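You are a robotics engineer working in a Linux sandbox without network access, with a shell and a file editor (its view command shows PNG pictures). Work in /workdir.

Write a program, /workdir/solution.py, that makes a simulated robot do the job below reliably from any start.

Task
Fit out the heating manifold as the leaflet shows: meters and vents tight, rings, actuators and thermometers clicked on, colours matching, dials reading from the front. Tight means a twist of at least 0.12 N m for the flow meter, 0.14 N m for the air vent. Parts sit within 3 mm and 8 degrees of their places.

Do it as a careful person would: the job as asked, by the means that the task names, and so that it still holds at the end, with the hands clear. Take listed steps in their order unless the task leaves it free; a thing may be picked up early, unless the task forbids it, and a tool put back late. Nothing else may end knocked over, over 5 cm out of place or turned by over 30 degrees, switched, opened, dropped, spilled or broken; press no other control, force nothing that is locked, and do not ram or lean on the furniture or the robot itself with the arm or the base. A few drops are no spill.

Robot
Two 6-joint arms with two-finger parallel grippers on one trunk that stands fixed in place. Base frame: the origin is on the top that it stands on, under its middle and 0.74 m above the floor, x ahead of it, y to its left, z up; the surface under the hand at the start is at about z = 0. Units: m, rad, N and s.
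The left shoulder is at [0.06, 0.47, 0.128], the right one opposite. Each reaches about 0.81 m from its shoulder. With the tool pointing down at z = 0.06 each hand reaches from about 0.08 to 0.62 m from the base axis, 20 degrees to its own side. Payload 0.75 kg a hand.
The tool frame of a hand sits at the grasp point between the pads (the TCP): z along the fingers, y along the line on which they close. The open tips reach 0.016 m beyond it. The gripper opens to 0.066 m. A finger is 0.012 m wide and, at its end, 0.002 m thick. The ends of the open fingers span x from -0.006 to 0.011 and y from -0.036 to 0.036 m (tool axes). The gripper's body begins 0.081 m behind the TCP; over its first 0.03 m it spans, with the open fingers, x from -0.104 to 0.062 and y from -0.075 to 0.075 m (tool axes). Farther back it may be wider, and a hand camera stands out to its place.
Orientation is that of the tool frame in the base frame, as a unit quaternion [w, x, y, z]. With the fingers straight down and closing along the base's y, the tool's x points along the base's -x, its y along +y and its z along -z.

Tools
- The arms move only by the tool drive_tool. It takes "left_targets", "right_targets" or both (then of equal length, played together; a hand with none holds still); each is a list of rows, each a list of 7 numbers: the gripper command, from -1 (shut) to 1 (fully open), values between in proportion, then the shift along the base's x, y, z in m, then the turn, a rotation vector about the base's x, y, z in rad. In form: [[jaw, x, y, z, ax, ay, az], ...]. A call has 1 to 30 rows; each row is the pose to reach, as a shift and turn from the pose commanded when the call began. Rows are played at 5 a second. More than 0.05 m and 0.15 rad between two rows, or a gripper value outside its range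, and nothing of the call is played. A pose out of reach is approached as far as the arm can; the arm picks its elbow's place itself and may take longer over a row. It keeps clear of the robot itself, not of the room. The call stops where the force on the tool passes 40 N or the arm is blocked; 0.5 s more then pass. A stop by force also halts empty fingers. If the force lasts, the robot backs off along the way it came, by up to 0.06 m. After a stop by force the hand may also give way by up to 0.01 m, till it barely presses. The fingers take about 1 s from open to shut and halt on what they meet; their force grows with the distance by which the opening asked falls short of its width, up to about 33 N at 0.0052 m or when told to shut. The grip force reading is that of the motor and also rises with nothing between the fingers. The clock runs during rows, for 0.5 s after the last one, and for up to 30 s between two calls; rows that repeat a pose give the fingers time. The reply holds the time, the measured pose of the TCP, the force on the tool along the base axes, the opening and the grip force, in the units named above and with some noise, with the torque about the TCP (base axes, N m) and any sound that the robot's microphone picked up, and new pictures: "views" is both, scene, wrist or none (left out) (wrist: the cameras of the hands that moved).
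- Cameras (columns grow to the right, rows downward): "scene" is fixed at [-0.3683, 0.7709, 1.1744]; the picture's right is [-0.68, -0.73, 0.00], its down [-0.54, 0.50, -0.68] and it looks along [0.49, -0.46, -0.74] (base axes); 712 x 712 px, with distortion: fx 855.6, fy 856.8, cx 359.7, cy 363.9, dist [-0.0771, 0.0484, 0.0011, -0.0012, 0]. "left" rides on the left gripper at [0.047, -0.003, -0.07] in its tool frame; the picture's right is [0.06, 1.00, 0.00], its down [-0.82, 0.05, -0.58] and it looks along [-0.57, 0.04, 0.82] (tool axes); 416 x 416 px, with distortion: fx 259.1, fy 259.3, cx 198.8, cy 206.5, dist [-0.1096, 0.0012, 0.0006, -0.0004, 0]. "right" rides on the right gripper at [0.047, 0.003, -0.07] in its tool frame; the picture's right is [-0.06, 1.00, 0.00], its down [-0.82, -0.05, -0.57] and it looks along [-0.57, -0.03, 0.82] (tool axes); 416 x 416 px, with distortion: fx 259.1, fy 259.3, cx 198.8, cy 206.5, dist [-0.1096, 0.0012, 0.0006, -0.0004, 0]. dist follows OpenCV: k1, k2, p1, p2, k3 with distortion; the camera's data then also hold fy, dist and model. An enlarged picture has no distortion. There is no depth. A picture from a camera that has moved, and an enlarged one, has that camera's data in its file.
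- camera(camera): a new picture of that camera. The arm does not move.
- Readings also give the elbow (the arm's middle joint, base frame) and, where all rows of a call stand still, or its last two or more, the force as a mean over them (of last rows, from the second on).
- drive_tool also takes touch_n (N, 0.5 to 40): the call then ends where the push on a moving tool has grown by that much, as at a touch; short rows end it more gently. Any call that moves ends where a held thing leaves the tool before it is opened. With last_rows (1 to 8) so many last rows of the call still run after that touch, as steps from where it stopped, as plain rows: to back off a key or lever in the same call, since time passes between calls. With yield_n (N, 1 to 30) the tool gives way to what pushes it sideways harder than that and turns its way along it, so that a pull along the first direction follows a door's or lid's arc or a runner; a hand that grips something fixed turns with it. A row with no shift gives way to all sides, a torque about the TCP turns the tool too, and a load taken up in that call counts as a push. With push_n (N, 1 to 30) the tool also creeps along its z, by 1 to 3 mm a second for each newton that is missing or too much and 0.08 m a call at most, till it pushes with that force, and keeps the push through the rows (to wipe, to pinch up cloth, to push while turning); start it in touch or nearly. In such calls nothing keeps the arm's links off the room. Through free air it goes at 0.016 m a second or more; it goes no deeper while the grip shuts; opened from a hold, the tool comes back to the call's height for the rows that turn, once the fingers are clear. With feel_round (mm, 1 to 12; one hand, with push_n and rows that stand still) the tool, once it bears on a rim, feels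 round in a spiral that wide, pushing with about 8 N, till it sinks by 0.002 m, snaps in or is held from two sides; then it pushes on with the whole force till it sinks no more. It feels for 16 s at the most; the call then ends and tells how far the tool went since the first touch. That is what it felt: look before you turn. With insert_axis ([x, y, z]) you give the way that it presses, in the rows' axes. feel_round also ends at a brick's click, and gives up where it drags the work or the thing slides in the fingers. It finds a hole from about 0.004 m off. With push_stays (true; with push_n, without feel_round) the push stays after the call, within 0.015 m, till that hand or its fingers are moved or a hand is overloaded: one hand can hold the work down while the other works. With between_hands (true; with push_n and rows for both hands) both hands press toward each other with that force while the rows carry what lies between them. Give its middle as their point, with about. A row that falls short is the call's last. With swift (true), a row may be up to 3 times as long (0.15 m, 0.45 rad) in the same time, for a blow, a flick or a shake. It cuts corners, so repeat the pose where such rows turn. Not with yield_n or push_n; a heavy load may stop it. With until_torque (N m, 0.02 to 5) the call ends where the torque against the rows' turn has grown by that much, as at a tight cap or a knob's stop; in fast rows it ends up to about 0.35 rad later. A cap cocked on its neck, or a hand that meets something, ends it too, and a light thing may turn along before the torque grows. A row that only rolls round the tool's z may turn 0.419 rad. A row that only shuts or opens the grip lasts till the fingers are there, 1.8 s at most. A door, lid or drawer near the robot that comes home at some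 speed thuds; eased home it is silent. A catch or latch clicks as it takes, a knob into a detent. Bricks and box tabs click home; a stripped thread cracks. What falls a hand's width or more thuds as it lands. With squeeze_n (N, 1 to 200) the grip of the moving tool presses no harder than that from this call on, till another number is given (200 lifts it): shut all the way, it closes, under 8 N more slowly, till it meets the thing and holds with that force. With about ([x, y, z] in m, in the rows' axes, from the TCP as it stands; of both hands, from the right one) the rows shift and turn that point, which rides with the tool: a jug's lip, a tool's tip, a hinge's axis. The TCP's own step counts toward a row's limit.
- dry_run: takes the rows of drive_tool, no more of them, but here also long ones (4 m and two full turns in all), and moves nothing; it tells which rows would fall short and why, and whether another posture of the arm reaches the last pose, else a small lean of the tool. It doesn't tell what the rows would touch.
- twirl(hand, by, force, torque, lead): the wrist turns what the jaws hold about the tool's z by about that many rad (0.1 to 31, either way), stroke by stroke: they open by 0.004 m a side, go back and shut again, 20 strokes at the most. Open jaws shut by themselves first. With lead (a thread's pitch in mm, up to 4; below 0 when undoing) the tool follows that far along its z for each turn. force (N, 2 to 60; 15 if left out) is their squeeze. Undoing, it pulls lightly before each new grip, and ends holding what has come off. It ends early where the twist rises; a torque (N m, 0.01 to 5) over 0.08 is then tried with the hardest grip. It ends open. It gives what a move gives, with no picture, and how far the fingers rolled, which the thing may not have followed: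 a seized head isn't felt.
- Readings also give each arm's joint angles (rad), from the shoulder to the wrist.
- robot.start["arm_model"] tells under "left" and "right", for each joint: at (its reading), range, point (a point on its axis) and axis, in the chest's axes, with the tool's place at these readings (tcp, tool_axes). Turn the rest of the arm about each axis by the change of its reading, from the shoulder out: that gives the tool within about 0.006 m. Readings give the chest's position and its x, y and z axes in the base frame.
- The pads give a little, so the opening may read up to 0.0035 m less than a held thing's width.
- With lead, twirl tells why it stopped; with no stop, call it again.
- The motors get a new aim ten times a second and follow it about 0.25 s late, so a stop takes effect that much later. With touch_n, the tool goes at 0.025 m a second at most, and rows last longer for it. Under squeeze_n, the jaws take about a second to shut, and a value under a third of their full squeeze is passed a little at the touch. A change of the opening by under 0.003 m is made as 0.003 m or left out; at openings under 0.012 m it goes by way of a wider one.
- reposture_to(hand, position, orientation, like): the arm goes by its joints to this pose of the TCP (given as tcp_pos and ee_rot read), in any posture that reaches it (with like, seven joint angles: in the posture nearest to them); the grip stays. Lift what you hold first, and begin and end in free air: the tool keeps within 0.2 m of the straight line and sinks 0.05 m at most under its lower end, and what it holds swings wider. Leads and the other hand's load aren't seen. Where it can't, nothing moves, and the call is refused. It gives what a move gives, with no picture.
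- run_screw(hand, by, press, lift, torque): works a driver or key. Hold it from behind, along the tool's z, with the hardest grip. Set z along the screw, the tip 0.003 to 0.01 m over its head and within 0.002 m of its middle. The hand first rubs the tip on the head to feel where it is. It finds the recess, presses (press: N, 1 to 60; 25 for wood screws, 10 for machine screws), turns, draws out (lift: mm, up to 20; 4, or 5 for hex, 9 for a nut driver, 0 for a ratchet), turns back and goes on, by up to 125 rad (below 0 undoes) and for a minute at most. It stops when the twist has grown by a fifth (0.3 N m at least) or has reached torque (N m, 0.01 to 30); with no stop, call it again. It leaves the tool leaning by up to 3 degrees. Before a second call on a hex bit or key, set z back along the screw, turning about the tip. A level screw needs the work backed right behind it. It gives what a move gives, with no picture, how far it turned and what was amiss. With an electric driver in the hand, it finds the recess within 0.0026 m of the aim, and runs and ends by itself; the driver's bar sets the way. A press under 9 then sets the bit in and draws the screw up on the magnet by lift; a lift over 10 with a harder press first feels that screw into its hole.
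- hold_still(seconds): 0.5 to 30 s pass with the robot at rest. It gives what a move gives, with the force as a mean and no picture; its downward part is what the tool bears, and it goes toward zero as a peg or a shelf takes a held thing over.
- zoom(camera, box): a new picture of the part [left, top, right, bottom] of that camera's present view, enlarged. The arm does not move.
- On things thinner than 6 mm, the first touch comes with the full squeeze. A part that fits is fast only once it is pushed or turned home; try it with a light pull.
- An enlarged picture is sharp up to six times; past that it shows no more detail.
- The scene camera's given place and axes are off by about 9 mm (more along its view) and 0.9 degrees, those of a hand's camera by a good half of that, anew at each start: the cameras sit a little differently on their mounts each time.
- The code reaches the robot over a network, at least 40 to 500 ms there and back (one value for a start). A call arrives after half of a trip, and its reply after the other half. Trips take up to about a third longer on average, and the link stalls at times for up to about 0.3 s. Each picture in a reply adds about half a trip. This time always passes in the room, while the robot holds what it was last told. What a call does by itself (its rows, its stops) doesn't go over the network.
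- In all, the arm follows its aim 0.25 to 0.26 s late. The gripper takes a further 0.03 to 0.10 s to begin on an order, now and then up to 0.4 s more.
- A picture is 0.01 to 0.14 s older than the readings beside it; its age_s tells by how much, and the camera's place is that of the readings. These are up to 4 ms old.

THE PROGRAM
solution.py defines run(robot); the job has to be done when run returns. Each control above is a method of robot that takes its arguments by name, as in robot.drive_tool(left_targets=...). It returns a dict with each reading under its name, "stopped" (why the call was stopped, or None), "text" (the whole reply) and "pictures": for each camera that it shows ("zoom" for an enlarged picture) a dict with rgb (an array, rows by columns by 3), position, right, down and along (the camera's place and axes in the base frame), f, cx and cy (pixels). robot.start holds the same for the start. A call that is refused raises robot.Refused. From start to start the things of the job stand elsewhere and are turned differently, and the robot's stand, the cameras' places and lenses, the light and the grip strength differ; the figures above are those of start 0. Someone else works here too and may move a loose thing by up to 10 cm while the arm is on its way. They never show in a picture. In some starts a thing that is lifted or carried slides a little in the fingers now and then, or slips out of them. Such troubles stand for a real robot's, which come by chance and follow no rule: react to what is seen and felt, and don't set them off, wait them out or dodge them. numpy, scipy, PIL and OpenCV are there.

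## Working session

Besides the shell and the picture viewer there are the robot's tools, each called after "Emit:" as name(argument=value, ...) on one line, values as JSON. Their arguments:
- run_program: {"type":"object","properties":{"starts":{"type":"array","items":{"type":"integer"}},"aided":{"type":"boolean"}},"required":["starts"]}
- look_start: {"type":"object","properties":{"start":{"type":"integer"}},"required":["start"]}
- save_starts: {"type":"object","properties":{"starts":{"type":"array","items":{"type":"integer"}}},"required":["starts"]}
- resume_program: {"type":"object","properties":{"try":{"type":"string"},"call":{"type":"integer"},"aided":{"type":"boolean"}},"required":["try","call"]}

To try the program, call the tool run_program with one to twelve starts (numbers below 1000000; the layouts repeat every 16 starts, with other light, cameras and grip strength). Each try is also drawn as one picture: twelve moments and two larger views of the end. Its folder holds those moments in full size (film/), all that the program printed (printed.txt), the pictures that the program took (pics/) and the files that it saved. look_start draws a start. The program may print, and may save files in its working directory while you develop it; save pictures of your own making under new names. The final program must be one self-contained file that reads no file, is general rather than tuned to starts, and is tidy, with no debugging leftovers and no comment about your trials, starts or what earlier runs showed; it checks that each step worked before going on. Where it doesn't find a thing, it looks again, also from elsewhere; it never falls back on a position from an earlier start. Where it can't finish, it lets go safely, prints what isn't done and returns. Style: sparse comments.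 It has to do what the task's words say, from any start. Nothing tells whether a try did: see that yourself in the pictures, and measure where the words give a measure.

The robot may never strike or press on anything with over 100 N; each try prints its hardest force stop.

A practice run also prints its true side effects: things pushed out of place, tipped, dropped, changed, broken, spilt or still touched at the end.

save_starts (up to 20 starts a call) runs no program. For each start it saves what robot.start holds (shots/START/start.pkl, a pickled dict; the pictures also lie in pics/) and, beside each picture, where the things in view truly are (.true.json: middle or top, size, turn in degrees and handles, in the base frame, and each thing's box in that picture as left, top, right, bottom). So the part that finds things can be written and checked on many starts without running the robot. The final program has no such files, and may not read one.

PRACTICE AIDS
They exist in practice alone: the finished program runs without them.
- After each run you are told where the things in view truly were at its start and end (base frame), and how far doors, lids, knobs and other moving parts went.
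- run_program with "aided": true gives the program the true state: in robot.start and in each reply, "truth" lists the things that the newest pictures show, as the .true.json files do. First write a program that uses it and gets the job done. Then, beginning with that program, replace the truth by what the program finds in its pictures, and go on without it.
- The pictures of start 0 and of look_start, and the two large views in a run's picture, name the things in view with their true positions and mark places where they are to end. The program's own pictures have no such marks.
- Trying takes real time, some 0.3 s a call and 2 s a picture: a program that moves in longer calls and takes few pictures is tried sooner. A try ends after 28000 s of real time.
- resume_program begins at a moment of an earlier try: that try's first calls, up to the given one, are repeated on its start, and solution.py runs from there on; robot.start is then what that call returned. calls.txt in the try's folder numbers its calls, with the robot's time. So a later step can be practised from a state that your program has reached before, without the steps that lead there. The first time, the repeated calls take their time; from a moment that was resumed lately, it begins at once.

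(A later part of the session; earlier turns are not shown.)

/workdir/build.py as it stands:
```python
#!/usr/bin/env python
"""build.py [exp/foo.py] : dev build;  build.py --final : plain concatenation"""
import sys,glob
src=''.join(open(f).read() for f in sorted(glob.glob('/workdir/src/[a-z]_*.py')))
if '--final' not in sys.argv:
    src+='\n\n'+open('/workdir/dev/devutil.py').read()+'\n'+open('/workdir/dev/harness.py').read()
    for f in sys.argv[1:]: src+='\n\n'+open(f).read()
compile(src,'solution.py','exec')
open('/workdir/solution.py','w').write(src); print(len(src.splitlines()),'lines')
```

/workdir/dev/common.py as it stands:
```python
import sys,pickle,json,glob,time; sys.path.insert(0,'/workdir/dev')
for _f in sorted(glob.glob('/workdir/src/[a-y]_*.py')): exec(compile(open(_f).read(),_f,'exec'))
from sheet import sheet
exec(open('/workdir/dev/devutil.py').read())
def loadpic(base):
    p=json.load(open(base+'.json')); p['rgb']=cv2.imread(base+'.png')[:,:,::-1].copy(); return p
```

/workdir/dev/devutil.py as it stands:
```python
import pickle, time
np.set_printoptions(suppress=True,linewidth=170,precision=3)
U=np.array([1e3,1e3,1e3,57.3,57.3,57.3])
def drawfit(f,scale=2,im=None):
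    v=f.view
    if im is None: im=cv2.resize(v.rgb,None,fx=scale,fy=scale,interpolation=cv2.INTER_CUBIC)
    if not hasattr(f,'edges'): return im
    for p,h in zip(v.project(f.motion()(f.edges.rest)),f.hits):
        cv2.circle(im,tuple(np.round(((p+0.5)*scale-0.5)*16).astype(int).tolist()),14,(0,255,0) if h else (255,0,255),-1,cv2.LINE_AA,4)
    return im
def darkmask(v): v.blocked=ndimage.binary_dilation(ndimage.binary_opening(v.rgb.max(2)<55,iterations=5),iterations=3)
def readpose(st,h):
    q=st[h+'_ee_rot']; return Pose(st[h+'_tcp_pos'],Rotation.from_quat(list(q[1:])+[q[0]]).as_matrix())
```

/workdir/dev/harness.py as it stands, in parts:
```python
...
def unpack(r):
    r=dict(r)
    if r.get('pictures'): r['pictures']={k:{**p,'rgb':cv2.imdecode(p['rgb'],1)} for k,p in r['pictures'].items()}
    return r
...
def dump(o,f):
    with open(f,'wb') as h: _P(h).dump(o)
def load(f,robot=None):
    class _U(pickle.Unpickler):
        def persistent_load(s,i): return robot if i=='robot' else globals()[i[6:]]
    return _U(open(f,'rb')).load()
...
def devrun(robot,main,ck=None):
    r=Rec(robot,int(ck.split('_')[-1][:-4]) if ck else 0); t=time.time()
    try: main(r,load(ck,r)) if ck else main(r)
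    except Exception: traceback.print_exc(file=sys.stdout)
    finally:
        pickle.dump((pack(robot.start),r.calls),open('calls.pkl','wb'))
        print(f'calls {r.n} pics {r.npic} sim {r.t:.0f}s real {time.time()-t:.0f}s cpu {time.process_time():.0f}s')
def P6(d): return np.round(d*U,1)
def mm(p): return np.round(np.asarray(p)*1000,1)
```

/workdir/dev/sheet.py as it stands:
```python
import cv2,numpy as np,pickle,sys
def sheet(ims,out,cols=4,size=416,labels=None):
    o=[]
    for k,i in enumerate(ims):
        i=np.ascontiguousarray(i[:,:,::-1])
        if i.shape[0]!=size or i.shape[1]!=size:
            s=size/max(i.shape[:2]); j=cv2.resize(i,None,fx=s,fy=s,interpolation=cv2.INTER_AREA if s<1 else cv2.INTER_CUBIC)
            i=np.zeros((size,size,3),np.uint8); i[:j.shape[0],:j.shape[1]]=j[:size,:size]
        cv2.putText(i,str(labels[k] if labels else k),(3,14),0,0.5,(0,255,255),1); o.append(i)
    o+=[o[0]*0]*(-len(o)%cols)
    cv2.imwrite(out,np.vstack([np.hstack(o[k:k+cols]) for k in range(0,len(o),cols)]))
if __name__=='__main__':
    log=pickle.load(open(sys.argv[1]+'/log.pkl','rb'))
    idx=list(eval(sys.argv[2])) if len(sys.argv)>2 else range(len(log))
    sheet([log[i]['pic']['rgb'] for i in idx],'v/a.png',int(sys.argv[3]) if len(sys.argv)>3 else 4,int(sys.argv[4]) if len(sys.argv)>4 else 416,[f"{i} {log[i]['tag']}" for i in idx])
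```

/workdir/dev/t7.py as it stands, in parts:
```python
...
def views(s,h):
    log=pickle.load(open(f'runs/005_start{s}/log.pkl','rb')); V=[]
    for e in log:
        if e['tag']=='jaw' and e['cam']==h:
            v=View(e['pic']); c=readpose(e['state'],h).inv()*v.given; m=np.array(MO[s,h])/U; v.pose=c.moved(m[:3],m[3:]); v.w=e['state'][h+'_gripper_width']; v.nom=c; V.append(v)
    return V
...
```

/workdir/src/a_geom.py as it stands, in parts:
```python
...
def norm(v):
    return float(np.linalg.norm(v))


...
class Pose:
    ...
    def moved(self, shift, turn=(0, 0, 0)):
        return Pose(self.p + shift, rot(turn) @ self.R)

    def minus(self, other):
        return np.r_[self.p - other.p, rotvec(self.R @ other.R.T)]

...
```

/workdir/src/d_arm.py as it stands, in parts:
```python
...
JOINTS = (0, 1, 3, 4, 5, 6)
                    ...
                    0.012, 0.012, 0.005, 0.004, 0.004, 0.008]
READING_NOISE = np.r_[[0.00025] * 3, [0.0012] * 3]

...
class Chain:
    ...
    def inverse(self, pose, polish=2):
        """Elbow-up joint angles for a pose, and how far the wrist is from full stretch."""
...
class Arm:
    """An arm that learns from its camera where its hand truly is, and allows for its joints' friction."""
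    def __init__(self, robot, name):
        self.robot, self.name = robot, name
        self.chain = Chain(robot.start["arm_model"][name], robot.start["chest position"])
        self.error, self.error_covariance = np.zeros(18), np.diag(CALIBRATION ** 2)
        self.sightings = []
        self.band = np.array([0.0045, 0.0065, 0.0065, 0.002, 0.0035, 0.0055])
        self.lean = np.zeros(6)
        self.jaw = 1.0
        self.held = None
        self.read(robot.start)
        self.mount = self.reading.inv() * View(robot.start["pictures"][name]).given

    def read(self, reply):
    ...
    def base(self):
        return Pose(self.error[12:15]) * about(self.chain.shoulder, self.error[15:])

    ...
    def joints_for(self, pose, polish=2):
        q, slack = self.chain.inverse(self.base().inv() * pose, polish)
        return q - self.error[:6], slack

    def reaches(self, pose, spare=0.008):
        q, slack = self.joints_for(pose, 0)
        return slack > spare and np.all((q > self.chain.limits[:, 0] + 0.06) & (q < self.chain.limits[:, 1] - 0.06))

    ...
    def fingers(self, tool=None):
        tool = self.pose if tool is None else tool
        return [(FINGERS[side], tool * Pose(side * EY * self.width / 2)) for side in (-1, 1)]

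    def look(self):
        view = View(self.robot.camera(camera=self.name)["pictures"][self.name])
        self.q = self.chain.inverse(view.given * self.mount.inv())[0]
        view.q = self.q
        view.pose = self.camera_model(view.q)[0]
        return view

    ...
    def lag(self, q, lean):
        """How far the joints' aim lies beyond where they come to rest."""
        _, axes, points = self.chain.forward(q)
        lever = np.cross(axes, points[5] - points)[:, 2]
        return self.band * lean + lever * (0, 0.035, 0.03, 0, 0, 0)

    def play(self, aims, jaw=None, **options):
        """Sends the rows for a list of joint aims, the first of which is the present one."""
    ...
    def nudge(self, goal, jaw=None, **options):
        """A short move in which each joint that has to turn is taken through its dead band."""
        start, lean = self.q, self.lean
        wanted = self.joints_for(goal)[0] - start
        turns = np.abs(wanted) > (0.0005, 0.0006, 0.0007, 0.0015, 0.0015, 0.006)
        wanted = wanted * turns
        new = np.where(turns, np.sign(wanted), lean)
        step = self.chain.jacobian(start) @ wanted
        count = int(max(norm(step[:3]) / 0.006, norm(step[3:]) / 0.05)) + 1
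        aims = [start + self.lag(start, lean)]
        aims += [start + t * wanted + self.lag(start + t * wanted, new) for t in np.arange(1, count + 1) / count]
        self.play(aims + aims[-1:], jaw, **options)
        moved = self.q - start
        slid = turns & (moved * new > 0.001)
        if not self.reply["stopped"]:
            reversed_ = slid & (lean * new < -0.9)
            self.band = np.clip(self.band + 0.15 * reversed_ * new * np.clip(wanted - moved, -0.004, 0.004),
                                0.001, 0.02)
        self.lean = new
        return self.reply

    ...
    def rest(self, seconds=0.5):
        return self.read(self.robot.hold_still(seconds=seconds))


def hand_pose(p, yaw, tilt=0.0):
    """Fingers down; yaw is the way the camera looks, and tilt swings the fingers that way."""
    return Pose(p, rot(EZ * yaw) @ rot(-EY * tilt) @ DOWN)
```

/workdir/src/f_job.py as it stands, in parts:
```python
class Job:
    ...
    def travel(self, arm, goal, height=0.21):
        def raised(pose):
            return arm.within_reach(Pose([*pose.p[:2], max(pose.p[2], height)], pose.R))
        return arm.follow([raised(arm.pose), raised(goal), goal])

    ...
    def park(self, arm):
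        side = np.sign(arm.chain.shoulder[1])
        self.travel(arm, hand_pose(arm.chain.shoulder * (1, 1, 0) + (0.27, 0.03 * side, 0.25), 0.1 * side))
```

Emit:
run_program(starts=[0])

```text
start 0: the program ran to its end; ended at 214 s after 141 calls; force stops 0; side effects: none; picture: runs/006_start0/film.png
truly, at the start (base frame, m): lock collar middle [0.21, 0.491, 0.006], turned 7.0 degrees; lock collar middle [0.506, 0.5, 0.006], turned 38.0 degrees; lock collar middle [0.073, 0.188, 0.006], turned 140.0 degrees; lock collar middle [0.163, 0.338, 0.006], turned -123.0 degrees; flow meter middle [0.337, 0.561, 0.05], turned -77.0 degrees; valve adapter ring middle [0.129, -0.108, 0.006], turned -89.0 degrees; yellow actuator middle [0.168, -0.322, 0.021], turned -29.0 degrees; flow meter middle [0.349, 0.509, 0.05], turned -77.0 degrees; valve adapter ring middle [0.177, -0.246, 0.006], turned -111.0 degrees; green actuator middle [0.405, -0.174, 0.026], turned -85.0 degrees; flow meter middle [0.36, 0.457, 0.05], turned -77.0 degrees; valve adapter ring middle [0.328, -0.179, 0.006], turned -124.0 degrees; orange actuator middle [0.446, -0.318, 0.026], turned -118.0 degrees; flow meter middle [0.372, 0.406, 0.05], turned -77.0 degrees; valve adapter ring middle [0.25, -0.255, 0.006], turned -63.0 degrees; purple actuator middle [0.47, -0.181, 0.026], turned -75.0 degrees
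truly, at the end (base frame, m): lock collar middle [0.21, 0.491, 0.006], turned 7.0 degrees; lock collar middle [0.073, 0.188, 0.006], turned 140.0 degrees; flow meter middle [0.337, 0.561, 0.05], turned -77.0 degrees; valve adapter ring middle [0.129, -0.108, 0.006], turned -89.0 degrees; yellow actuator middle [0.168, -0.322, 0.021], turned -29.0 degrees; flow meter middle [0.349, 0.509, 0.05], turned -77.0 degrees; valve adapter ring middle [0.177, -0.246, 0.006], turned -111.0 degrees; green actuator middle [0.405, -0.174, 0.026], turned -85.0 degrees; flow meter middle [0.36, 0.457, 0.05], turned -77.0 degrees; valve adapter ring middle [0.328, -0.179, 0.006], turned -124.0 degrees; orange actuator middle [0.446, -0.318, 0.026], turned -118.0 degrees; flow meter middle [0.372, 0.406, 0.05], turned -77.0 degrees; valve adapter ring middle [0.25, -0.255, 0.006], turned -63.0 degrees; purple actuator middle [0.47, -0.181, 0.026], turned -75.0 degrees; air vent middle [0.278, 0.547, 0.047], turned -77.0 degrees; red thermometer middle [0.302, 0.444, 0.024], turned -77.0 degrees

right 3 miss [ 0.8  0.6  1.   0.   0.  -0.3] [-0.9  0.2 -2.1  0.1 -0.2 -0.1]
right 4 miss [-0.  -0.8  1.3  0.3 -0.1  0. ] [ 0.2 -0.3  0.9 -0.2  0.2  0. ]
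right 5 miss [ 0.3  1.4 -0.5 -0.  -0.   0.1] [-0.2 -0.4  0.4 -0.   0.1 -0.1]
right 6 miss [ 0.3 -1.1 -1.4 -0.5  0.   0.2] [ 0.  -0.6  0.1  0.1  0.   0. ]
[-0.6   0.25 -0.46 -0.79 -0.23  2.22] [ 4.2  0.8 -8.5  0.1 -0.1 -0.4] [  7.3 -13.    1.4  -0.    0.1  -0.2]
follow [-1.9  1.7  1.5  0.4 -0.3 -0.1] 0.111
  rest [-1.9  1.1  0.3  0.2 -0.2 -0.2]
  nudge [ 0.1 -0.9  0.8 -0.2  0.2  0. ]
  nudge [ 1.3  1.   0.9  0.3 -0.1  0.1]
  nudge [-0.1 -1.1 -1.4 -0.4  0.1  0.3]
  nudge [ 0.2  1.1  0.8  0.1 -0.3  0.4]
  rest [ 0.3  1.6  1.1  0.2 -0.3  0.4] [4.5 6.5 5.6 1.7 1.8 5.1]
  sight [-0.4 -0.9  0.5]
follow [ 0.1 -1.1  7.8  0.6 -0.2  0.1] 0.039
  rest [ 0.1 -1.5  6.4  0.6 -0.2  0.1]
  nudge [ 0.2  0.1 -6.  -0.6 -0.   0.4]
  nudge [-0.9  0.4 -3.3 -0.3  0.6  0.2]
  nudge [-0.2  1.  -3.4 -0.2  0.3  0.2]
  nudge [ 0.5 -0.6 -2.3 -0.2 -0.   0.2]
  rest [ 0.5 -0.8 -2.1 -0.2 -0.   0.2] [4.2 5.9 6.2 1.4 1.6 5.1]
  sight [ 0.2 -0.3 -0.5]
follow [ 0.7  0.1  0.2 -0.  -0.2 -0.1] 0.053
  rest [ 0.6  0.1  0.1 -0.  -0.2 -0.1]
  nudge [-0.  -0.5 -1.1 -0.1 -0.1 -0. ]
  nudge [-1.6  0.5  2.1  0.1  0.4  0.1]
  nudge [ 1.   0.6  0.5  0.2 -0.2  0.1]
  nudge [ 0.5 -1.6 -3.6 -0.2 -0.   0.2]
  rest [ 0.4 -1.7 -3.5 -0.2 -0.   0.2] [4.2 5.9 5.9 1.4 1.  5.1]
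  sight [-0.1 -0.   0.1]
follow [ 0.3  2.3  7.8  0.9 -0.4 -0.3] 0.117
  rest [ 0.2  2.2  7.6  0.9 -0.4 -0.3]
  nudge [-0.6 -0.7  2.   0.1 -0.2 -0.2]
  nudge [ 0.8  0.4  0.6  0.4 -0.2 -0.1]
  nudge [ 0.4 -0.7 -0.7 -0.5  0.2 -0.1]
  nudge [ 0.2  0.6 -3.5 -0.   0.2 -0. ]
  rest [ 0.1  0.5 -3.5 -0.   0.2 -0. ] [4.2 5.9 5.4 1.4 1.  5.7]
  sight [ 0.2 -0.4  0.2]
follow [ 0.9  0.   4.9  0.  -0.3 -0.1] 0.107
  rest [ 0.9 -0.1  4.5 -0.1 -0.4 -0.1]
  nudge [-0.4  0.2 -0.   0.2  0.  -0.2]
  nudge [-0.2 -0.7 -1.3 -0.3  0.1 -0.4]
  nudge [-0.9  0.1 -0.3 -0.   0.3  0.5]
  nudge [ 0.7  0.  -1.5  0.1 -0.1 -0.1]
  rest [ 0.7 -0.2 -1.5  0.1 -0.1 -0.1] [4.2 5.9 4.9 1.  1.  5.1]
  sight [ 0.2 -0.   0.1]
follow [ 0.2  0.3  8.3  0.7 -0.4  0. ] 0.048
  rest [ 0.1  0.3  7.4  0.7 -0.4  0. ]
  nudge [-0.3 -0.2 -5.5 -0.7  0.3  0. ]
  nudge [-0.8 -1.2 -5.8 -1.   0.4  0.1]
  nudge [-0.5  0.4 -3.5 -0.2  0.3  0.1]
  nudge [ 0.3  0.7  2.1  0.5 -0.1  0.2]
  rest [ 0.5  0.7  2.6  0.5 -0.2  0.2] [4.2 5.9 4.9 1.  1.  5.1]
  sight [ 0.2 -0.1 -0.2]
== checkpoint 141 calibrated t=214
calls 141 pics 26 sim 214s real 149s cpu 5s
```

```bash
cd /workdir && ls runs/006_start0 && head -64 runs/006_start0/printed.txt
```

```text
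calls.pkl
calls.txt
ck_141.pkl
film
film.png
pics
printed.txt
solution.py
/workdir/runs/006_start0 True <run_path>
manifold 571 [331.   47.7   0. ] -0.012534191556451097
left 0 miss [18.9 -6.9  5.1  0.9  0.9  1.2] [-22.4  10.2 -11.4  -1.   -1.   -1. ]
left 1 miss [ 4.6 -1.9 -6.5  0.6  0.6 -0.8] [ 1.2  0.6 -0.8 -0.3  0.1  0. ]
left 2 miss [-1.7  0.7  0.8  0.1  0.1  0. ] [ 0.1  0.2 -0.9 -0.  -0.   0.1]
left 3 miss [ 0.8 -1.   1.7 -0.5  0.4 -0.2] [ 0.4 -0.1  0.1  0.1 -0.1 -0. ]
left 4 miss [-0.2  0.5 -1.9  0.5 -0.1  0.3] [-0.2  0.3  0.1 -0.  -0.  -0. ]
left 5 miss [ 0.1 -0.7 -0.  -0.4  0.2 -0. ] [ 0.3  0.5  0.1 -0.1 -0.  -0. ]
left 6 miss [-0.7 -0.3  0.6  0.3  0.3 -0.5] [-0.3  0.5 -0.5 -0.   0.  -0. ]
[ 0.17 -0.01  0.2   0.67  1.95  0.88] [  2.7  -2.  -10.8  -0.3  -0.7  -0.6] [ 30.3 -13.3  -0.1   0.1  -0.1  -0. ]
follow [ 0.7 -0.3  0.5 -0.3 -0.1  0. ] 0.206
  rest [ 0.6 -0.1 -0.1 -0.3 -0.1  0. ]
  nudge [-0.5  2.1 -1.   0.6  0.1 -0.3]
  nudge [ 0.3 -0.8  0.4 -0.1 -0.  -0.2]
  nudge [ 0.4 -0.6 -0.4 -0.3  0.1  0. ]
  nudge [-0.7  0.6 -0.3  0.1  0.3  0. ]
  rest [-0.6  0.4  0.1  0.   0.2  0. ] [4.3 6.5 6.4 1.8 2.4 5.5]
  sight [ 0.6 -0.4  0.2]
follow [ 1.1  0.7  1.5 -0.1 -0.5 -0.1] 0.138
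  rest [ 1.   0.7  1.   0.  -0.5 -0.1]
  nudge [-1.3  0.9 -1.4  0.4  0.2  0.3]
  nudge [-0.4 -1.1  0.2 -0.1  0.2 -0.2]
  nudge [ 1.  -0.  -1.6 -0.1 -0.1 -0.1]
  nudge [-1.2  1.3 -0.6  0.4  0.3 -0.4]
  rest [-1.1  1.1 -0.2  0.4  0.3 -0.4] [4.3 6.5 6.1 2.2 1.4 5. ]
  sight [0.1 0.5 0.2]
follow [ 0.9 -0.7  2.1 -0.4 -0.9 -0.1] 0.152
  rest [ 0.8 -0.6  1.7 -0.4 -0.9 -0.1]
  nudge [-1.2  0.1 -1.2  0.3  0.2  0.2]
  nudge [ 0.6  0.3 -0.4  0.1  0.1  0.2]
  nudge [ 0.2 -0.6  0.2 -0.2  0.3  0.1]
  nudge [ 0.6  0.3 -0.1  0.3 -0.2 -0.2]
  rest [ 0.5  0.3  0.1  0.3 -0.1 -0.2] [4.3 6.5 6.3 1.8 1.  5.4]
  sight [0.1 0.1 0. ]
follow [-1.  -0.9  2.3 -0.2 -0.2  0.1] 0.219
  rest [-0.9 -1.   1.3 -0.2 -0.2  0.1]
  nudge [ 0.9  0.7 -0.1 -0.2 -0.2  0.1]
  nudge [-0.1  1.4 -1.1  0.4  0.1 -0.1]
  nudge [ 0.6  0.1 -0.7 -0.1 -0.1 -0.1]
  nudge [ 0.6 -0.2 -0.3 -0.1 -0.2 -0.1]
  rest [ 0.5 -0.3  0.2 -0.1 -0.2 -0.1] [3.9 6.5 6.7 1.8 1.  5.3]
  sight [ 0.1 -0.6  0. ]
follow [-0.   0.5  1.6  0.1  0.1  0.2] 0.206
  rest [-0.1  0.7  1.2  0.1  0.1  0.2]
  nudge [-0.   0.6 -0.1  0.2  0.3  0.2]
  nudge [ 1.3 -0.6 -0.3 -0.1 -0.4 -0.2]
  nudge [-0.7 -0.7 -0.6  0.  -0.  -0.2]
  nudge [-0.7  0.2 -0.5  0.   0.2 -0.1]
  rest [-0.4  0.2 -0.1 -0.1  0.2 -0.1] [3.9 6.5 6.7 1.8 1.3 5.3]
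  sight [0.  0.1 0.4]
follow [ 0.6  0.1  2.3  0.1 -0.2  0.5] 0.154
  rest [ 0.4  0.2  2.   0.1 -0.2  0.4]
  nudge [-0.4 -0.2 -0.1 -0.1 -0.  -0. ]
  nudge [-0.4  0.6 -0.4  0.2 -0.  -0. ]
  nudge [ 0.2 -0.4 -0.3 -0.1 -0.1 -0. ]
  nudge [-0.1  0.3 -0.4 -0.   0.1 -0. ]
  rest [ 0.   0.2 -0.3 -0.   0.1 -0. ] [3.9 6.5 6.7 1.7 1.2 5.4]
  sight [0.2 0.  0.3]
right 0 miss [ 16.3 -15.8   0.9  -0.1  -0.3  -3.5] [-13.7  13.6  -1.2  -0.2   0.4   3. ]
right 1 miss [ 0.7  1.7 -0.2  0.3 -0.1  0.5] [ 0.3  0.4  0.3  0.1 -0.   0.1]
right 2 miss [-1.1 -2.  -0.4 -0.2 -0.  -0.2] [ 1.2  0.5 -0.5 -0.1  0.3  0. ]
right 3 miss [ 0.8  0.6  1.   0.   0.  -0.3] [-0.9  0.2 -2.1  0.1 -0.2 -0.1]
right 4 miss [-0.  -0.8  1.3  0.3 -0.1  0. ] [ 0.2 -0.3  0.9 -0.2  0.2  0. ]
right 5 miss [ 0.3  1.4 -0.5 -0.  -0.   0.1] [-0.2 -0.4  0.4 -0.   0.1 -0.1]
```

```bash
cd /workdir && cat >> dev/common.py <<'EOF'
exec(open('/workdir/dev/harness.py').read())
def loadcalls(run):
    st,calls=pickle.load(open(f'/workdir/runs/{run}/calls.pkl','rb')); return unpack(st),calls
EOF
cat > dev/t11.py <<'EOF'
exec(open('/workdir/dev/common.py').read())
st,calls=loadcalls('006_start0')
class R: start=st
print(calls[3][3]['text'][:900])
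for h in ('right',):
    a=Arm(R,h); cmd=a.reading; qc0=a.q; q0=a.q; print(mm(cmd.p))
    for n,name,kw,r in calls:
        if h+'_targets' in kw:
            row=np.array(kw[h+'_targets'][-1]); cmd=cmd.moved(row[1:4],row[4:])
        if h+'_tcp_pos' in r and (h+'_targets' in kw):
            a.read(r); qc=a.chain.inverse(cmd)[0]
            print(n,len(kw[h+'_targets']),'dcmd',np.round((qc-qc0)*1000,1),'dq',np.round((a.q-q0)*1000,1),'e',np.round((qc-a.q)*1000,1), round(a.chain.inverse(cmd)[1],3))
            qc0=qc;q0=a.q
EOF
python dev/t11.py
```

```text
t: 9.4
left_tcp_pos: [0.2525, 0.1221, 0.2573]
left_ee_rot: [-0.04, 0.142, 0.989, 0.0]
left_ft_force: [-4.2, 8.0, -4.4]
left_ft_torque: [-0.03, -0.08, -0.1]
left_gripper_width: 0.066
left_finger_force: 0.0
left_joint angles: [1.033, 0.175, 0.0, 1.251, 0.065, 1.768, 0.759]
left_elbow: [0.1169, 0.375, 0.413]
right_tcp_pos: [0.3943, -0.4696, 0.2024]
right_ee_rot: [-0.011, -0.003, 1.0, 0.0]
right_ft_force: [-0.9, -0.2, 0.0]
right_ft_torque: [-0.02, -0.04, -0.01]
right_gripper_width: 0.066
right_finger_force: 0.3
right_joint angles: [0.002, -0.065, 0.0, 1.731, 0.0, 1.496, -0.005]
right_elbow: [0.0998, -0.4701, 0.431]
left joints allow a turn about the tool's z of: [3.665, -2.269]
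chest position: [-0.0001, 0.0002, 0.1281]
chest axes: [[1.0, 0.0, 0.0], [0.0, 1.0, 0.0], [0.0, 0.0, 1.0]]
[ 394.6 -469.6  202.2]
71 14 dcmd [1084.1  434.2 -916.1    0.5  462.1   20.6] dq [1075.5  439.6 -916.     4.7  464.2   19. ] e [ 8.5 -5.4 -0.1 -4.2 -2.1  1.6] 0.029
74 9 dcmd [  19.3  122.9  -77.8  -75.    26.4 -779.1] dq [  16.4  132.7  -94.7  -66.    30.6 -779.7] e [ 11.5 -15.3  16.8 -13.3  -6.2   2.2] 0.022
77 8 dcmd [ 184.1   36.8   50.6 -275.5  -13.3 -489.4] dq [ 181.1   33.3   44.4 -270.8   -4.2 -496. ] e [ 14.4 -11.7  23.  -18.  -15.3   8.9] 0.027
80 15 dcmd [-146.6 -705.3  834.3  342.9 -573.2 1286.5] dq [-132.4 -705.4  852.9  325.4 -587.4 1285.2] e [  0.2 -11.6   4.4  -0.5  -1.   10.2] 0.148
83 10 dcmd [ -69.   689.  -850.2  175.3  610.3  676.9] dq [ -63.3  677.7 -840.3  161.7  607.   678.7] e [-5.5 -0.2 -5.5 13.   2.3  8.4] 0.025
86 8 dcmd [-130.1   36.6  -28.2  215.1  -48.8  534.9] dq [-125.4   51.7  -55.4  208.   -27.2  544.6] e [-10.2 -15.3  21.7  20.2 -19.3  -1.3] 0.023
89 14 dcmd [  178.4    21.     33.4  -363.6   156.3 -1253.3] dq [  159.3     8.9    47.7  -340.5   133.6 -1254.6] e [ 8.8 -3.2  7.3 -2.9  3.3  0. ] 0.026
92 12 dcmd [-135.3 -226.3  655.2    9.4 -749.3  864. ] dq [-115.4 -234.   663.6   -8.5 -745.3  866.1] e [-11.1   4.6  -1.1  14.9  -0.7  -2. ] 0.112
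94 2 dcmd [ -5.1   4.3 -18.9  -0.3  14.2 -19.2] dq [ -7.7   6.2  -7.5   1.9  15.3 -10. ] e [ -8.5   2.6 -12.5  12.7  -1.8 -11.2] 0.109
95 2 dcmd [ 10.6 -13.9  16.1   0.1 -15.1  -0.2] dq [ -0.4  -0.   -0.4   1.3 -11.2  -2.7] e [  2.5 -11.3   4.   11.4  -5.8  -8.7] 0.112
96 2 dcmd [ 2.1 -0.7  4.5 -6.3  7.1  0.2] dq [ 1.7  0.9  6.4 -4.2  4.6  0.4] e [  2.9 -12.9   2.1   9.3  -3.2  -9. ] 0.113
97 2 dcmd [ -0.   -2.1 -13.4   5.4  -7.1  -0.2] dq [ 2.8 -2.3 -3.7 -1.5 -5.2  1.1] e [  0.1 -12.7  -7.7  16.2  -5.  -10.2] 0.11
100 9 dcmd [ -11.1  303.  -494.2   -6.9  212.4 -550.9] dq [  -8.   289.2 -501.5    5.5  207.5 -562.2] e [-3.1  1.1 -0.4  3.8 -0.1  1.1] 0.04
102 3 dcmd [ 11.6  30.4 -20.9  -6.    1.4   0.1] dq [ 4.2 23.5  4.7 -8.5 -9.4 -0.4] e [  4.3   8.1 -26.    6.3  10.7   1.6] 0.038
103 2 dcmd [-10.4 -21.7  -2.4   8.2   7.8  -0. ] dq [-2.2 -0.3 -8.3 11.2 10.3  0.4] e [ -4.  -13.3 -20.1   3.4   8.2   1.2] 0.038
104 2 dcmd [-0.  -8.7 16.8 -7.2 -7.9  0. ] dq [ 0.4  1.2 -1.9 -2.4 -2.6  0.4] e [ -4.4 -23.2  -1.5  -1.4   2.9   0.8] 0.039
105 2 dcmd [-0.  -9.9  6.1 -2.8 -2.8  0. ] dq [-0.8 -8.3 10.9 -5.2 -6.2 -0.8] e [ -3.6 -24.9  -6.2   0.9   6.3   1.6] 0.04
108 7 dcmd [  18.3  -58.6  112.8    4.8  -45.6 -239.3] dq [   9.3  -69.7  113.6    0.1  -48.2 -238.5] e [  5.4 -13.7  -7.1   5.6   9.    0.7] 0.053
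110 2 dcmd [-0.  -0.   1.4  2.4 -0.   0. ] dq [ 0.1 -2.   7.8  1.  -4.   0. ] e [  5.3 -11.7 -13.4   7.   13.    0.7] 0.053
111 2 dcmd [ -0.    3.4 -18.5  -0.    7.5   0. ] dq [  0.5   1.  -12.3   8.2  13.5  -3.3] e [  4.8  -9.3 -19.6  -1.2   7.    4.1] 0.051
112 2 dcmd [ -8.5  -0.1  18.   -9.6 -11.6   0. ] dq [ -1.5   0.2   4.9  -6.7 -12.8   0.4] e [-2.1 -9.6 -6.5 -4.1  8.2  3.7] 0.053
113 2 dcmd [9.3 0.  1.7 0.  5.3 0. ] dq [-0.6 -0.9 15.3 -2.2 -6.2 -2.4] e [  7.9  -8.6 -20.1  -1.9  19.6   6.1] 0.054
116 7 dcmd [ 110.1 -257.4  411.     5.4 -162.1  145.9] dq [ 113.  -267.8  394.9    2.7 -146.9  144.1] e [ 4.9  1.9 -3.9  0.8  4.4  7.8] 0.116
118 3 dcmd [ -9.5  10.   10.8  -0.3  -3.5 -17.2] dq [-0.4  2.8 15.4 -2.  -4.3 -2.8] e [-4.1  9.  -8.6  2.5  5.2 -6.6] 0.118
119 2 dcmd [ -1.2   6.4 -15.2  -0.    0.2   0. ] dq [-2.6  3.7 -0.9  2.  -6.8 -3.1] e [ -2.7  11.8 -22.9   0.4  12.2  -3.4] 0.115
120 2 dcmd [ 9.8  2.9 -2.4  0.   8.7 -0. ] dq [ 0.8  8.2 -8.3 -2.5 16.9 -0.4] e [  6.4   6.4 -17.    2.9   4.   -3.1] 0.115
121 2 dcmd [  0.7 -17.3  17.9   2.  -12.3  -0. ] dq [ -0.1   0.4   9.    4.1 -17.3  -1.1] e [  7.2 -11.2  -8.1   0.8   9.   -1.9] 0.118
124 9 dcmd [-73.8  44.4 -62.    2.7  27.4 414.7] dq [-61.8  27.8 -71.3  -7.1  38.2 410.7] e [-4.9  5.4  1.2 10.6 -1.7  2.1] 0.107
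126 2 dcmd [ -1.    3.2  10.5   9.2 -11.6  -0.3] dq [ -0.4   2.5  12.9   7.3 -14.2   0.4] e [-5.5  6.1 -1.2 12.5  0.8  1.3] 0.109
127 2 dcmd [  0.    1.1 -13.   -5.    5.2   0.2] dq [ 0.3  3.2 -0.5 -4.1  4.5  5. ] e [ -5.8   4.1 -13.7  11.5   1.5  -3.5] 0.107
128 2 dcmd [  0.1 -13.8  -1.5   3.9   0.2 -19.9] dq [ -0.7  -0.3  -3.2   7.    2.  -18.5] e [ -4.9  -9.4 -12.    8.5  -0.4  -4.9] 0.106
129 2 dcmd [-0.1 -1.4 12.2 -6.8 -5.6 20.2] dq [ -0.6  -0.5   5.   -5.9 -10.2  10.6] e [ -4.4 -10.4  -4.9   7.5   4.2   4.7] 0.109
132 7 dcmd [  52.7  247.7 -411.3    0.1  169.  -166.2] dq [  43.3  230.8 -411.1    1.1  168.3 -158.6] e [ 4.9  6.5 -5.1  6.5  4.8 -2.9] 0.048
134 3 dcmd [-0.  20.9  1.3  0.   0.8  0. ] dq [ 1.1 23.1  6.2 -2.1 -2.5  1. ] e [ 3.7  4.3 -9.9  8.7  8.1 -3.9] 0.048
135 2 dcmd [ -8.8 -23.4   1.2   2.1  -2.5  -0.1] dq [ 0.   0.1  0.9 -0.2  4.7 -1.8] e [ -5.1 -19.2  -9.6  11.    0.9  -2.1] 0.049
136 2 dcmd [ -1.  -11.    0.1   1.8  -6.7  -0.1] dq [-0.8 -4.9  0.6  4.6 -8.4 -1.1] e [ -5.2 -25.3 -10.2   8.2   2.5  -1.1] 0.049
137 2 dcmd [ -0.   -5.9 -11.3  -4.7   3.8  -0. ] dq [ -1.2 -10.5  -0.5   0.4  -3.   -3. ] e [ -4.1 -20.7 -20.9   3.1   9.3   1.9] 0.047
140 17 dcmd [-1142.2  -902.    832.1    -2.7   101.3  -433.5] dq [-1143.8  -926.3   812.6     2.2   113.3  -432.1] e [-2.4  3.6 -1.4 -1.8 -2.6  0.4] 0.19
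```

```bash
cd /workdir && cat > dev/t11.py <<'EOF'
exec(open('/workdir/dev/common.py').read())
st,calls=loadcalls('006_start0')
class R: start=st
for h in ('right',):
    a=Arm(R,h); cmd=a.reading; qc0=a.q; q0=a.q; j0=a.q
    for n,name,kw,r in calls:
        if h+'_targets' in kw:
            row=np.array(kw[h+'_targets'][-1]); cmd=cmd.moved(row[1:4],row[4:])
        else: row=np.zeros(7)
        if h+'_tcp_pos' in r and n>=98 and n<124:
            p0=a.reading; a.read(r); qc=a.chain.inverse(cmd)[0]; j=np.array(r[h+'_joint angles'])[list(JOINTS)]
            print(n,r['t'],'row',P6(row[1:]),'moved',P6(a.reading.minus(p0)),'dc',np.round((qc-qc0)*1000).astype(int),'dj',np.round((j-j0)*1000).astype(int),'F',a.force)
            qc0=qc;q0=a.q;j0=j
print(r)
EOF
python dev/t11.py | cut -c1-260
```

```text
98 153.1 row [0. 0. 0. 0. 0. 0.] moved [-90.3 379.3 -72.4   0.5  -0.7   7.9] dc [ 992  397 -310   28 -130  842] dj [ 993  410 -305   11 -125  853] F [ 0.  -0.6 -1.6]
100 156.4 row [45.6 57.  -1.1 -0.8 -0.4 31.2] moved [43.6 61.1  7.2  0.6 -0.1 31.9] dc [ -11  303 -494   -7  212 -551] dj [  -9  288 -498    7  205 -564] F [0.8 1.7 3.1]
101 157.7 row [0. 0. 0. 0. 0. 0.] moved [ 0.  -0.4 -1.4  0.   0.   0. ] dc [0 0 0 0 0 0] dj [ 0  0  4  0 -2  0] F [0.8 2.6 2.4]
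102 159.2 row [-1.9  6.  -9.8 -0.7  0.1  0.7] moved [  0.1   1.5 -12.4  -1.2   0.2   0.3] dc [ 12  30 -21  -6   1   0] dj [ 4 24  0 -9 -5  0] F [ -6.7 -10.8  -3.6]
103 160.5 row [ 2.6 -3.1 12.3  1.  -0.1 -0.6] moved [-1.1  0.3  2.7  0.3  0.6 -0.2] dc [-10 -22  -2   8   8   0] dj [  0   0 -11   9  12   0] F [ 1.3  1.1 -1.1]
104 161.7 row [ 0.2 -2.3 -0.5 -0.2 -0.3 -0. ] moved [ 0.7  0.6 -0.1  0.1 -0.2 -0. ] dc [ 0 -9 17 -7 -8  0] dj [-2  0  2  0 -5  0] F [ 7.9 12.3  0.4]
105 163.0 row [ 0.1 -0.9  3.4  0.2 -0.3 -0. ] moved [ 0.7 -1.6  1.1  0.  -0.4  0. ] dc [  0 -10   6  -3  -3   0] dj [ 0 -7  9 -6 -4  0] F [ 7.1 11.2  0.7]
106 164.3 row [0. 0. 0. 0. 0. 0.] moved [ 0.  -0.2  0.2  0.   0.   0. ] dc [0 0 0 0 0 0] dj [0 0 0 0 0 0] F [ 6.2 10.2 -0.4]
108 167.2 row [-16.7  -6.4  -3.5  -0.2   0.3  14.7] moved [-11.9  -9.1   2.1   0.4  -0.1  14.2] dc [  18  -59  113    5  -46 -239] dj [   9  -70  113    0  -49 -237] F [5.7 8.1 1.4]
109 168.6 row [0. 0. 0. 0. 0. 0.] moved [-0.1  0.  -0.1  0.   0.   0. ] dc [0 0 0 0 0 0] dj [0 0 0 0 0 0] F [5.8 8.7 1.7]
110 169.8 row [-0.6  0.  -0.4  0.   0.2 -0. ] moved [-0.6 -0.6 -1.2 -0.1  0.1  0. ] dc [0 0 1 2 0 0] dj [ 0  0  5  2 -2  0] F [ 5.4 10.2  1.5]
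111 171.1 row [ 1.3  2.   3.8  0.4 -0.2  0. ] moved [-1.6  1.   3.2  0.1  0.5  0.2] dc [  0   3 -18   0   8   0] dj [  1  -2 -10   9  11  -3] F [-4.5 -4.8 -4.3]
112 172.3 row [ 4.5 -4.6 -5.4 -0.6 -0.3 -0.5] moved [ 2.6  0.1 -1.6  0.2 -0.6 -0.1] dc [ -8   0  18 -10 -12   0] dj [ -1   0   7  -9 -14  -2] F [4.5 7.8 1.9]
113 173.6 row [-4.8  1.4 -0.5 -0.3  0.2  0.5] moved [-0.5 -2.2 -4.1 -0.5  0.1  0.1] dc [9 0 2 0 5 0] dj [ 0  0 12 -3 -4  0] F [ 7.6 10.5  1.6]
114 174.9 row [0. 0. 0. 0. 0. 0.] moved [-0.1 -0.1  0.1  0.   0.   0. ] dc [0 0 0 0 0 0] dj [0 0 2 0 0 0] F [5.7 7.8 1.7]
116 177.8 row [-79.6 -32.2   1.    0.5   0.1  -2.2] moved [-80.3 -30.9  11.    1.   -0.4  -1.9] dc [ 110 -257  411    5 -162  146] dj [ 111 -267  394    3 -146  141] F [1.9 1.7 2.2]
117 179.2 row [0. 0. 0. 0. 0. 0.] moved [-0.1 -0.1 -0.2  0.   0.   0. ] dc [0 0 0 0 0 0] dj [0 0 0 2 0 0] F [1.9 3.  1.8]
118 180.6 row [ 2.9 -3.7 -7.6 -0.9  0.4  0.4] moved [-0.8 -3.  -5.6 -0.8  0.3  0.2] dc [ -9  10  11   0  -4 -17] dj [ 0  2 14 -2 -4 -1] F [-1.2 -0.6  1.9]
119 181.9 row [ 2.2  3.3  1.6  0.4 -0.2 -0.1] moved [ 1.4  1.1 -1.4  0.3 -0.  -0. ] dc [ -1   6 -15   0   0   0] dj [-1  5  0  0 -7 -2] F [-3.  -3.9 -1.2]
120 183.2 row [-4.4  1.  -0.6 -0.5  0.2  0.6] moved [-0.4 -1.1 -1.2 -0.9  0.3  0.1] dc [10  3 -2  0  9  0] dj [ 0  7 -8 -2 16 -2] F [-3.8 -8.7 -1.9]
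121 184.4 row [-1.6 -1.7  2.4  0.6 -0.2  0. ] moved [-0.2  1.3 -2.8  0.5 -0.  -0. ] dc [  1 -17  18   2 -12   0] dj [  0   0  10   6 -17   0] F [4.9 8.4 0.4]
122 185.8 row [0. 0. 0. 0. 0. 0.] moved [-0.1 -0.1  0.   0.   0.   0. ] dc [0 0 0 0 0 0] dj [0 0 0 0 0 0] F [4.6 7.3 0. ]
{'stopped': None, 'text': 't: 213.9\nleft_tcp_pos: [0.3081, 0.5192, 0.2522]\nleft_ee_rot: [0.018, -0.043, 0.999, 0.012]\nleft_ft_force: [-0.8, -0.9, 0.1]\nleft_mean force: [-0.67, -0.14, 0.02]\nleft_ft_torque: [0.02, 0.02, -0.02]\nleft_gripper_width: 0.066\nle
```

```bash
cd /workdir && cat > exp/e2.py <<'EOF'
VERB=False
def main(r,job):
    print([k for k in r.start])
    a=job.arms['right']
    g=hand_pose([0.40,-0.06,0.15],0.9); job.travel(a,g,0.2); a.rest(1.5); print(a.joints_for(g)[1])
    for j in (2,1,0,4):
        out=[]; q0=a.q
        for s in [3]*8+[-3]*14+[3]*6:
            d=np.zeros(6); d[j]=s*0.001
            a.play([a.q,a.q+d,a.q+d,a.q+d]); out.append((a.q-q0)*1000)
        out=np.array(out); print('joint',j)
        for k in (0,1,2,3,4): print('  ',k,np.round(out[:,k]).astype(int).tolist())
def run(robot): devrun(robot,main,'/workdir/runs/006_start0/ck_141.pkl')
EOF
python build.py exp/e2.py; tail -2 runs/006_start0/calls.txt
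```

```text
903 lines
140 212.5 s drive_tool
141 213.9 s hold_still
```

Emit:
resume_program(try="runs/006_start0", call=141)

```text
start 0: the program ran to its end; ended at 385 s after 114 calls; force stops 0; side effects: none; picture: runs/007_start0/film.png
truly, at the start (base frame, m): lock collar middle [0.21, 0.491, 0.006], turned 7.0 degrees; lock collar middle [0.506, 0.5, 0.006], turned 38.0 degrees; lock collar middle [0.073, 0.188, 0.006], turned 140.0 degrees; lock collar middle [0.163, 0.338, 0.006], turned -123.0 degrees; flow meter middle [0.337, 0.561, 0.05], turned -77.0 degrees; valve adapter ring middle [0.129, -0.108, 0.006], turned -89.0 degrees; yellow actuator middle [0.168, -0.322, 0.021], turned -29.0 degrees; flow meter middle [0.349, 0.509, 0.05], turned -77.0 degrees; valve adapter ring middle [0.177, -0.246, 0.006], turned -111.0 degrees; green actuator middle [0.405, -0.174, 0.026], turned -85.0 degrees; flow meter middle [0.36, 0.457, 0.05], turned -77.0 degrees; valve adapter ring middle [0.328, -0.179, 0.006], turned -124.0 degrees; orange actuator middle [0.446, -0.318, 0.026], turned -118.0 degrees; flow meter middle [0.372, 0.406, 0.05], turned -77.0 degrees; valve adapter ring middle [0.25, -0.255, 0.006], turned -63.0 degrees; purple actuator middle [0.47, -0.181, 0.026], turned -75.0 degrees
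truly, at the end (base frame, m): lock collar middle [0.21, 0.491, 0.006], turned 7.0 degrees; lock collar middle [0.506, 0.5, 0.006], turned 38.0 degrees; lock collar middle [0.073, 0.188, 0.006], turned 140.0 degrees; lock collar middle [0.163, 0.338, 0.006], turned -123.0 degrees; flow meter middle [0.337, 0.561, 0.05], turned -77.0 degrees; valve adapter ring middle [0.129, -0.108, 0.006], turned -89.0 degrees; yellow actuator middle [0.168, -0.322, 0.021], turned -29.0 degrees; flow meter middle [0.349, 0.509, 0.05], turned -77.0 degrees; valve adapter ring middle [0.177, -0.246, 0.006], turned -111.0 degrees; green actuator middle [0.405, -0.174, 0.026], turned -85.0 degrees; flow meter middle [0.36, 0.457, 0.05], turned -77.0 degrees; valve adapter ring middle [0.328, -0.179, 0.006], turned -124.0 degrees; orange actuator middle [0.446, -0.318, 0.026], turned -118.0 degrees; flow meter middle [0.372, 0.406, 0.05], turned -77.0 degrees; valve adapter ring middle [0.25, -0.255, 0.006], turned -63.0 degrees; purple actuator middle [0.47, -0.181, 0.026], turned -75.0 degrees
_force', 'left_mean force', 'left_ft_torque', 'left_gripper_width', 'left_finger_force', 'left_joint angles', 'left_elbow', 'right_tcp_pos', 'right_ee_rot', 'right_ft_force', 'right_mean force', 'right_ft_torque', 'right_gripper_width', 'right_finger_force', 'right_joint angles', 'right_elbow', 'chest position', 'chest axes', 'pictures', 'arm_model']
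0.02466332248126335
joint 2
   0 [0, -1, 0, 0, 0, 0, 0, 0, 0, 0, 0, 0, 0, 0, 0, 0, 0, 0, 0, 1, 0, 0, 0, 0, 0, 0, 0, 0]
   1 [-1, -1, 2, 2, 3, 2, 5, 4, 5, 6, 5, 5, 6, 6, 4, 7, 6, 8, 8, 7, 8, 10, 10, 7, 8, 8, 8, 8]
   2 [11, 17, 13, 13, 12, 21, 20, 23, 21, 18, 21, 13, 13, 12, 13, 1, 0, -2, -14, -11, -13, -17, -17, -7, -11, -11, -8, 0]
   3 [1, 1, 0, 3, 4, 3, 3, 3, 3, 2, 0, 2, 4, 4, 1, 1, 4, 4, 2, 4, 5, 2, 2, 2, 2, 3, 0, 2]
   4 [-8, -6, -1, 5, 2, -6, 8, 3, 8, -1, -2, 9, -1, 4, 1, 9, 7, 8, 14, 3, 7, 6, 7, -6, 11, 4, 0, -5]
joint 1
   0 [1, 1, 1, 1, 1, 0, 0, 0, 0, 1, 0, 1, 1, 0, 1, 1, 0, 0, 0, 1, 1, 0, 1, 1, 1, 1, 0, 0]
   1 [-1, 1, -1, 0, 0, 8, 8, 9, 7, 8, 11, 10, 12, 8, 8, 11, 8, 10, 6, 9, 9, 7, 6, 5, 4, 7, 3, 3]
   2 [1, 4, 10, 9, 9, 6, 10, 10, 13, 8, 1, 2, 1, 8, 6, 1, 4, -1, 4, -5, -7, -16, -14, -5, 5, -2, 4, 6]
   3 [-1, -2, 2, 2, 2, 2, 2, 1, 2, 0, 1, -2, -2, 1, 1, 3, 3, 3, 1, 0, 0, 0, 0, -1, -1, 3, 2, 2]
   4 [7, 1, -1, -1, -1, 9, 2, -2, -2, 7, 15, 1, 11, 2, 7, 5, 9, 16, 5, 10, 11, 22, 13, 7, -2, 7, 2, -1]
joint 0
   0 [-1, 2, 4, 6, 11, 15, 15, 18, 18, 19, 19, 19, 14, 12, 11, 6, 4, 2, -3, -8, -9, -12, -11, -11, -12, -11, -10, -4]
   1 [0, 0, -1, 0, -1, -1, 0, 1, 1, 0, -2, -3, 0, 0, 0, -2, -1, -1, -1, -1, -1, -1, 0, -2, -1, 0, -1, -4]
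   2 [-4, -5, -5, -6, -4, -5, -8, -9, -10, -6, -3, -3, -8, -7, -7, -4, -6, -6, -5, -6, -6, -6, -9, -4, -7, -7, -6, -2]
   3 [-1, -2, -2, 0, -2, -2, 1, 1, 1, 0, -2, -2, 1, 1, -3, -1, -3, -2, -2, 2, 0, 0, -2, -1, -2, 3, 3, 1]
   4 [12, 10, 11, 6, 10, 11, 9, 9, 10, 6, 11, 11, 5, 5, 6, 4, 5, 8, 7, 12, 7, 7, 9, 5, 8, 9, 8, 8]
joint 4
   0 [0, 0, 1, 0, 1, 1, 2, 2, 2, 2, 2, 3, 3, 2, 3, 3, 3, 3, 3, 4, 3, 3, 3, 3, 3, 3, 3, 3]
   1 [0, 1, 3, 3, 1, 1, 3, 2, 4, 1, 3, 2, 2, 1, 0, 1, 4, 2, 2, 2, 4, 3, 5, 4, 4, 4, 3, 2]
   2 [1, -1, 2, -3, 0, -2, -4, -2, -4, 1, -3, -2, -2, -2, -1, -4, -9, -6, -6, -13, -12, -10, -10, -9, -9, -10, -2, -5]
   3 [0, 0, -1, 0, -1, -1, -3, -3, -2, -3, 1, 0, -2, 2, -3, -3, 2, -2, -2, -2, 1, 2, 2, 2, 1, 1, 2, 2]
   4 [0, 0, -2, 18, 16, 16, 18, 17, 20, 16, 15, 18, 15, 9, 4, 6, 4, -6, -6, 0, -13, -12, -13, -14, -2, -1, -11, 6]
calls 255 pics 0 sim 385s real 103s cpu 1s
```

```bash
cd /workdir && python - <<'EOF'
s=open('/workdir/src/d_arm.py').read()
s=s.replace('''        self.band = np.array([0.0045, 0.0065, 0.0065, 0.002, 0.0035, 0.0055])
''','')
s=s.replace("return self.band * lean + lever * (0, 0.035, 0.03, 0, 0, 0)","return lean * (BAND + np.abs(lever) * (0, 0.018, 0.012, 0, 0, 0)) + lever * (0, 0.035, 0.03, 0, 0, 0)")
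s=s.replace('''        moved = self.q - start
        slid = turns & (moved * new > 0.001)
        if not self.reply["stopped"]:
            reversed_ = slid & (lean * new < -0.9)
            self.band = np.clip(self.band + 0.15 * reversed_ * new * np.clip(wanted - moved, -0.004, 0.004),
                                0.001, 0.02)
''','')
s=s.replace("READING_NOISE =","BAND = np.array([0.0042, 0.002, 0.003, 0.0015, 0.001, 0.005])\nREADING_NOISE =")
open('/workdir/src/d_arm.py','w').write(s)
EOF
cat > exp/e3.py <<'EOF'
VERB=False
def main(r,job):
    V=[]
    T={'left':[('tray',[.32,.47,.04]),('vent',[.278,.547,.05]),('thermo',[.31,.42,.04]),('meter',[.36,.457,.055]),('collar',[.163,.338,.006])],
       'right':[('ring',[.25,-.255,.006]),('act',[.446,-.318,.026]),('lying',[.168,-.322,.021])]}
    for h in T:
        a=job.arms[h]
        for tag,p in T[h]:
            p=a.base()(p); out=p-a.chain.shoulder; hd=np.arctan2(out[1],out[0])
            for turn,tilt,d in ([(0,-.2,.3),(1.2,0,.3),(2.4,-.1,.3),(-1.2,.1,.3),(-2.4,-.2,.3)] if tag=='tray' else [(0,0,.15),(1.5,-.35,.15),(2.6,.35,.16),(-1.3,.5,.17),(0,.6,.18)]):
                g=hand_pose(p,hd+turn,tilt); g.p-=g.R@a.mount([0,-0.15*d,d]); g.p[2]=max(g.p[2],0.115 if h=='left' else 0.085)
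                if not a.reaches(g) or norm(g([0,0,-.2])[:2]-a.chain.shoulder[:2])<0.15: print('skip',tag,turn); continue
                job.travel(a,g,0.13); a.rest(); v=a.look(); v.tag=tag; v.arm=h; v.fingers=a.fingers(); del v.image; V.append(v)
        job.park(a)
    dump(V,'views.pkl')
def run(robot): devrun(robot,main,'/workdir/runs/006_start0/ck_141.pkl')
EOF
python build.py exp/e3.py
```

```text
900 lines
```

Emit:
resume_program(try="runs/006_start0", call=141)

```text
start 0: the program ran to its end; ended at 461 s after 113 calls; force stops 0; side effects: none; picture: runs/008_start0/film.png
truly, at the start (base frame, m): lock collar middle [0.21, 0.491, 0.006], turned 7.0 degrees; lock collar middle [0.506, 0.5, 0.006], turned 38.0 degrees; lock collar middle [0.073, 0.188, 0.006], turned 140.0 degrees; lock collar middle [0.163, 0.338, 0.006], turned -123.0 degrees; flow meter middle [0.337, 0.561, 0.05], turned -77.0 degrees; valve adapter ring middle [0.129, -0.108, 0.006], turned -89.0 degrees; yellow actuator middle [0.168, -0.322, 0.021], turned -29.0 degrees; flow meter middle [0.349, 0.509, 0.05], turned -77.0 degrees; valve adapter ring middle [0.177, -0.246, 0.006], turned -111.0 degrees; green actuator middle [0.405, -0.174, 0.026], turned -85.0 degrees; flow meter middle [0.36, 0.457, 0.05], turned -77.0 degrees; valve adapter ring middle [0.328, -0.179, 0.006], turned -124.0 degrees; orange actuator middle [0.446, -0.318, 0.026], turned -118.0 degrees; flow meter middle [0.372, 0.406, 0.05], turned -77.0 degrees; valve adapter ring middle [0.25, -0.255, 0.006], turned -63.0 degrees; purple actuator middle [0.47, -0.181, 0.026], turned -75.0 degrees
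truly, at the end (base frame, m): lock collar middle [0.21, 0.491, 0.006], turned 7.0 degrees; lock collar middle [0.073, 0.188, 0.006], turned 140.0 degrees; lock collar middle [0.163, 0.338, 0.006], turned -123.0 degrees; flow meter middle [0.337, 0.561, 0.05], turned -77.0 degrees; valve adapter ring middle [0.129, -0.108, 0.006], turned -89.0 degrees; yellow actuator middle [0.168, -0.322, 0.021], turned -29.0 degrees; flow meter middle [0.349, 0.509, 0.05], turned -77.0 degrees; valve adapter ring middle [0.177, -0.246, 0.006], turned -111.0 degrees; green actuator middle [0.405, -0.174, 0.026], turned -85.0 degrees; flow meter middle [0.36, 0.457, 0.05], turned -77.0 degrees; valve adapter ring middle [0.328, -0.179, 0.006], turned -124.0 degrees; orange actuator middle [0.446, -0.318, 0.026], turned -118.0 degrees; flow meter middle [0.372, 0.406, 0.05], turned -77.0 degrees; valve adapter ring middle [0.25, -0.255, 0.006], turned -63.0 degrees; purple actuator middle [0.47, -0.181, 0.026], turned -75.0 degrees; air vent middle [0.278, 0.547, 0.047], turned -77.0 degrees
skip vent 0
skip thermo 0
skip meter 0
skip collar 0
skip ring 0
skip lying 0
calls 254 pics 34 sim 461s real 160s cpu 2s
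```

```bash
cd /workdir && cat > dev/t12.py <<'EOF'
exec(open('/workdir/dev/common.py').read())
V=load('runs/008_start0/views.pkl')
sheet([v.rgb for v in V],'v/a.png',7,280,[f'{k} {v.tag}' for k,v in enumerate(V)])
EOF
python dev/t12.py
```

```text
(no output)
```

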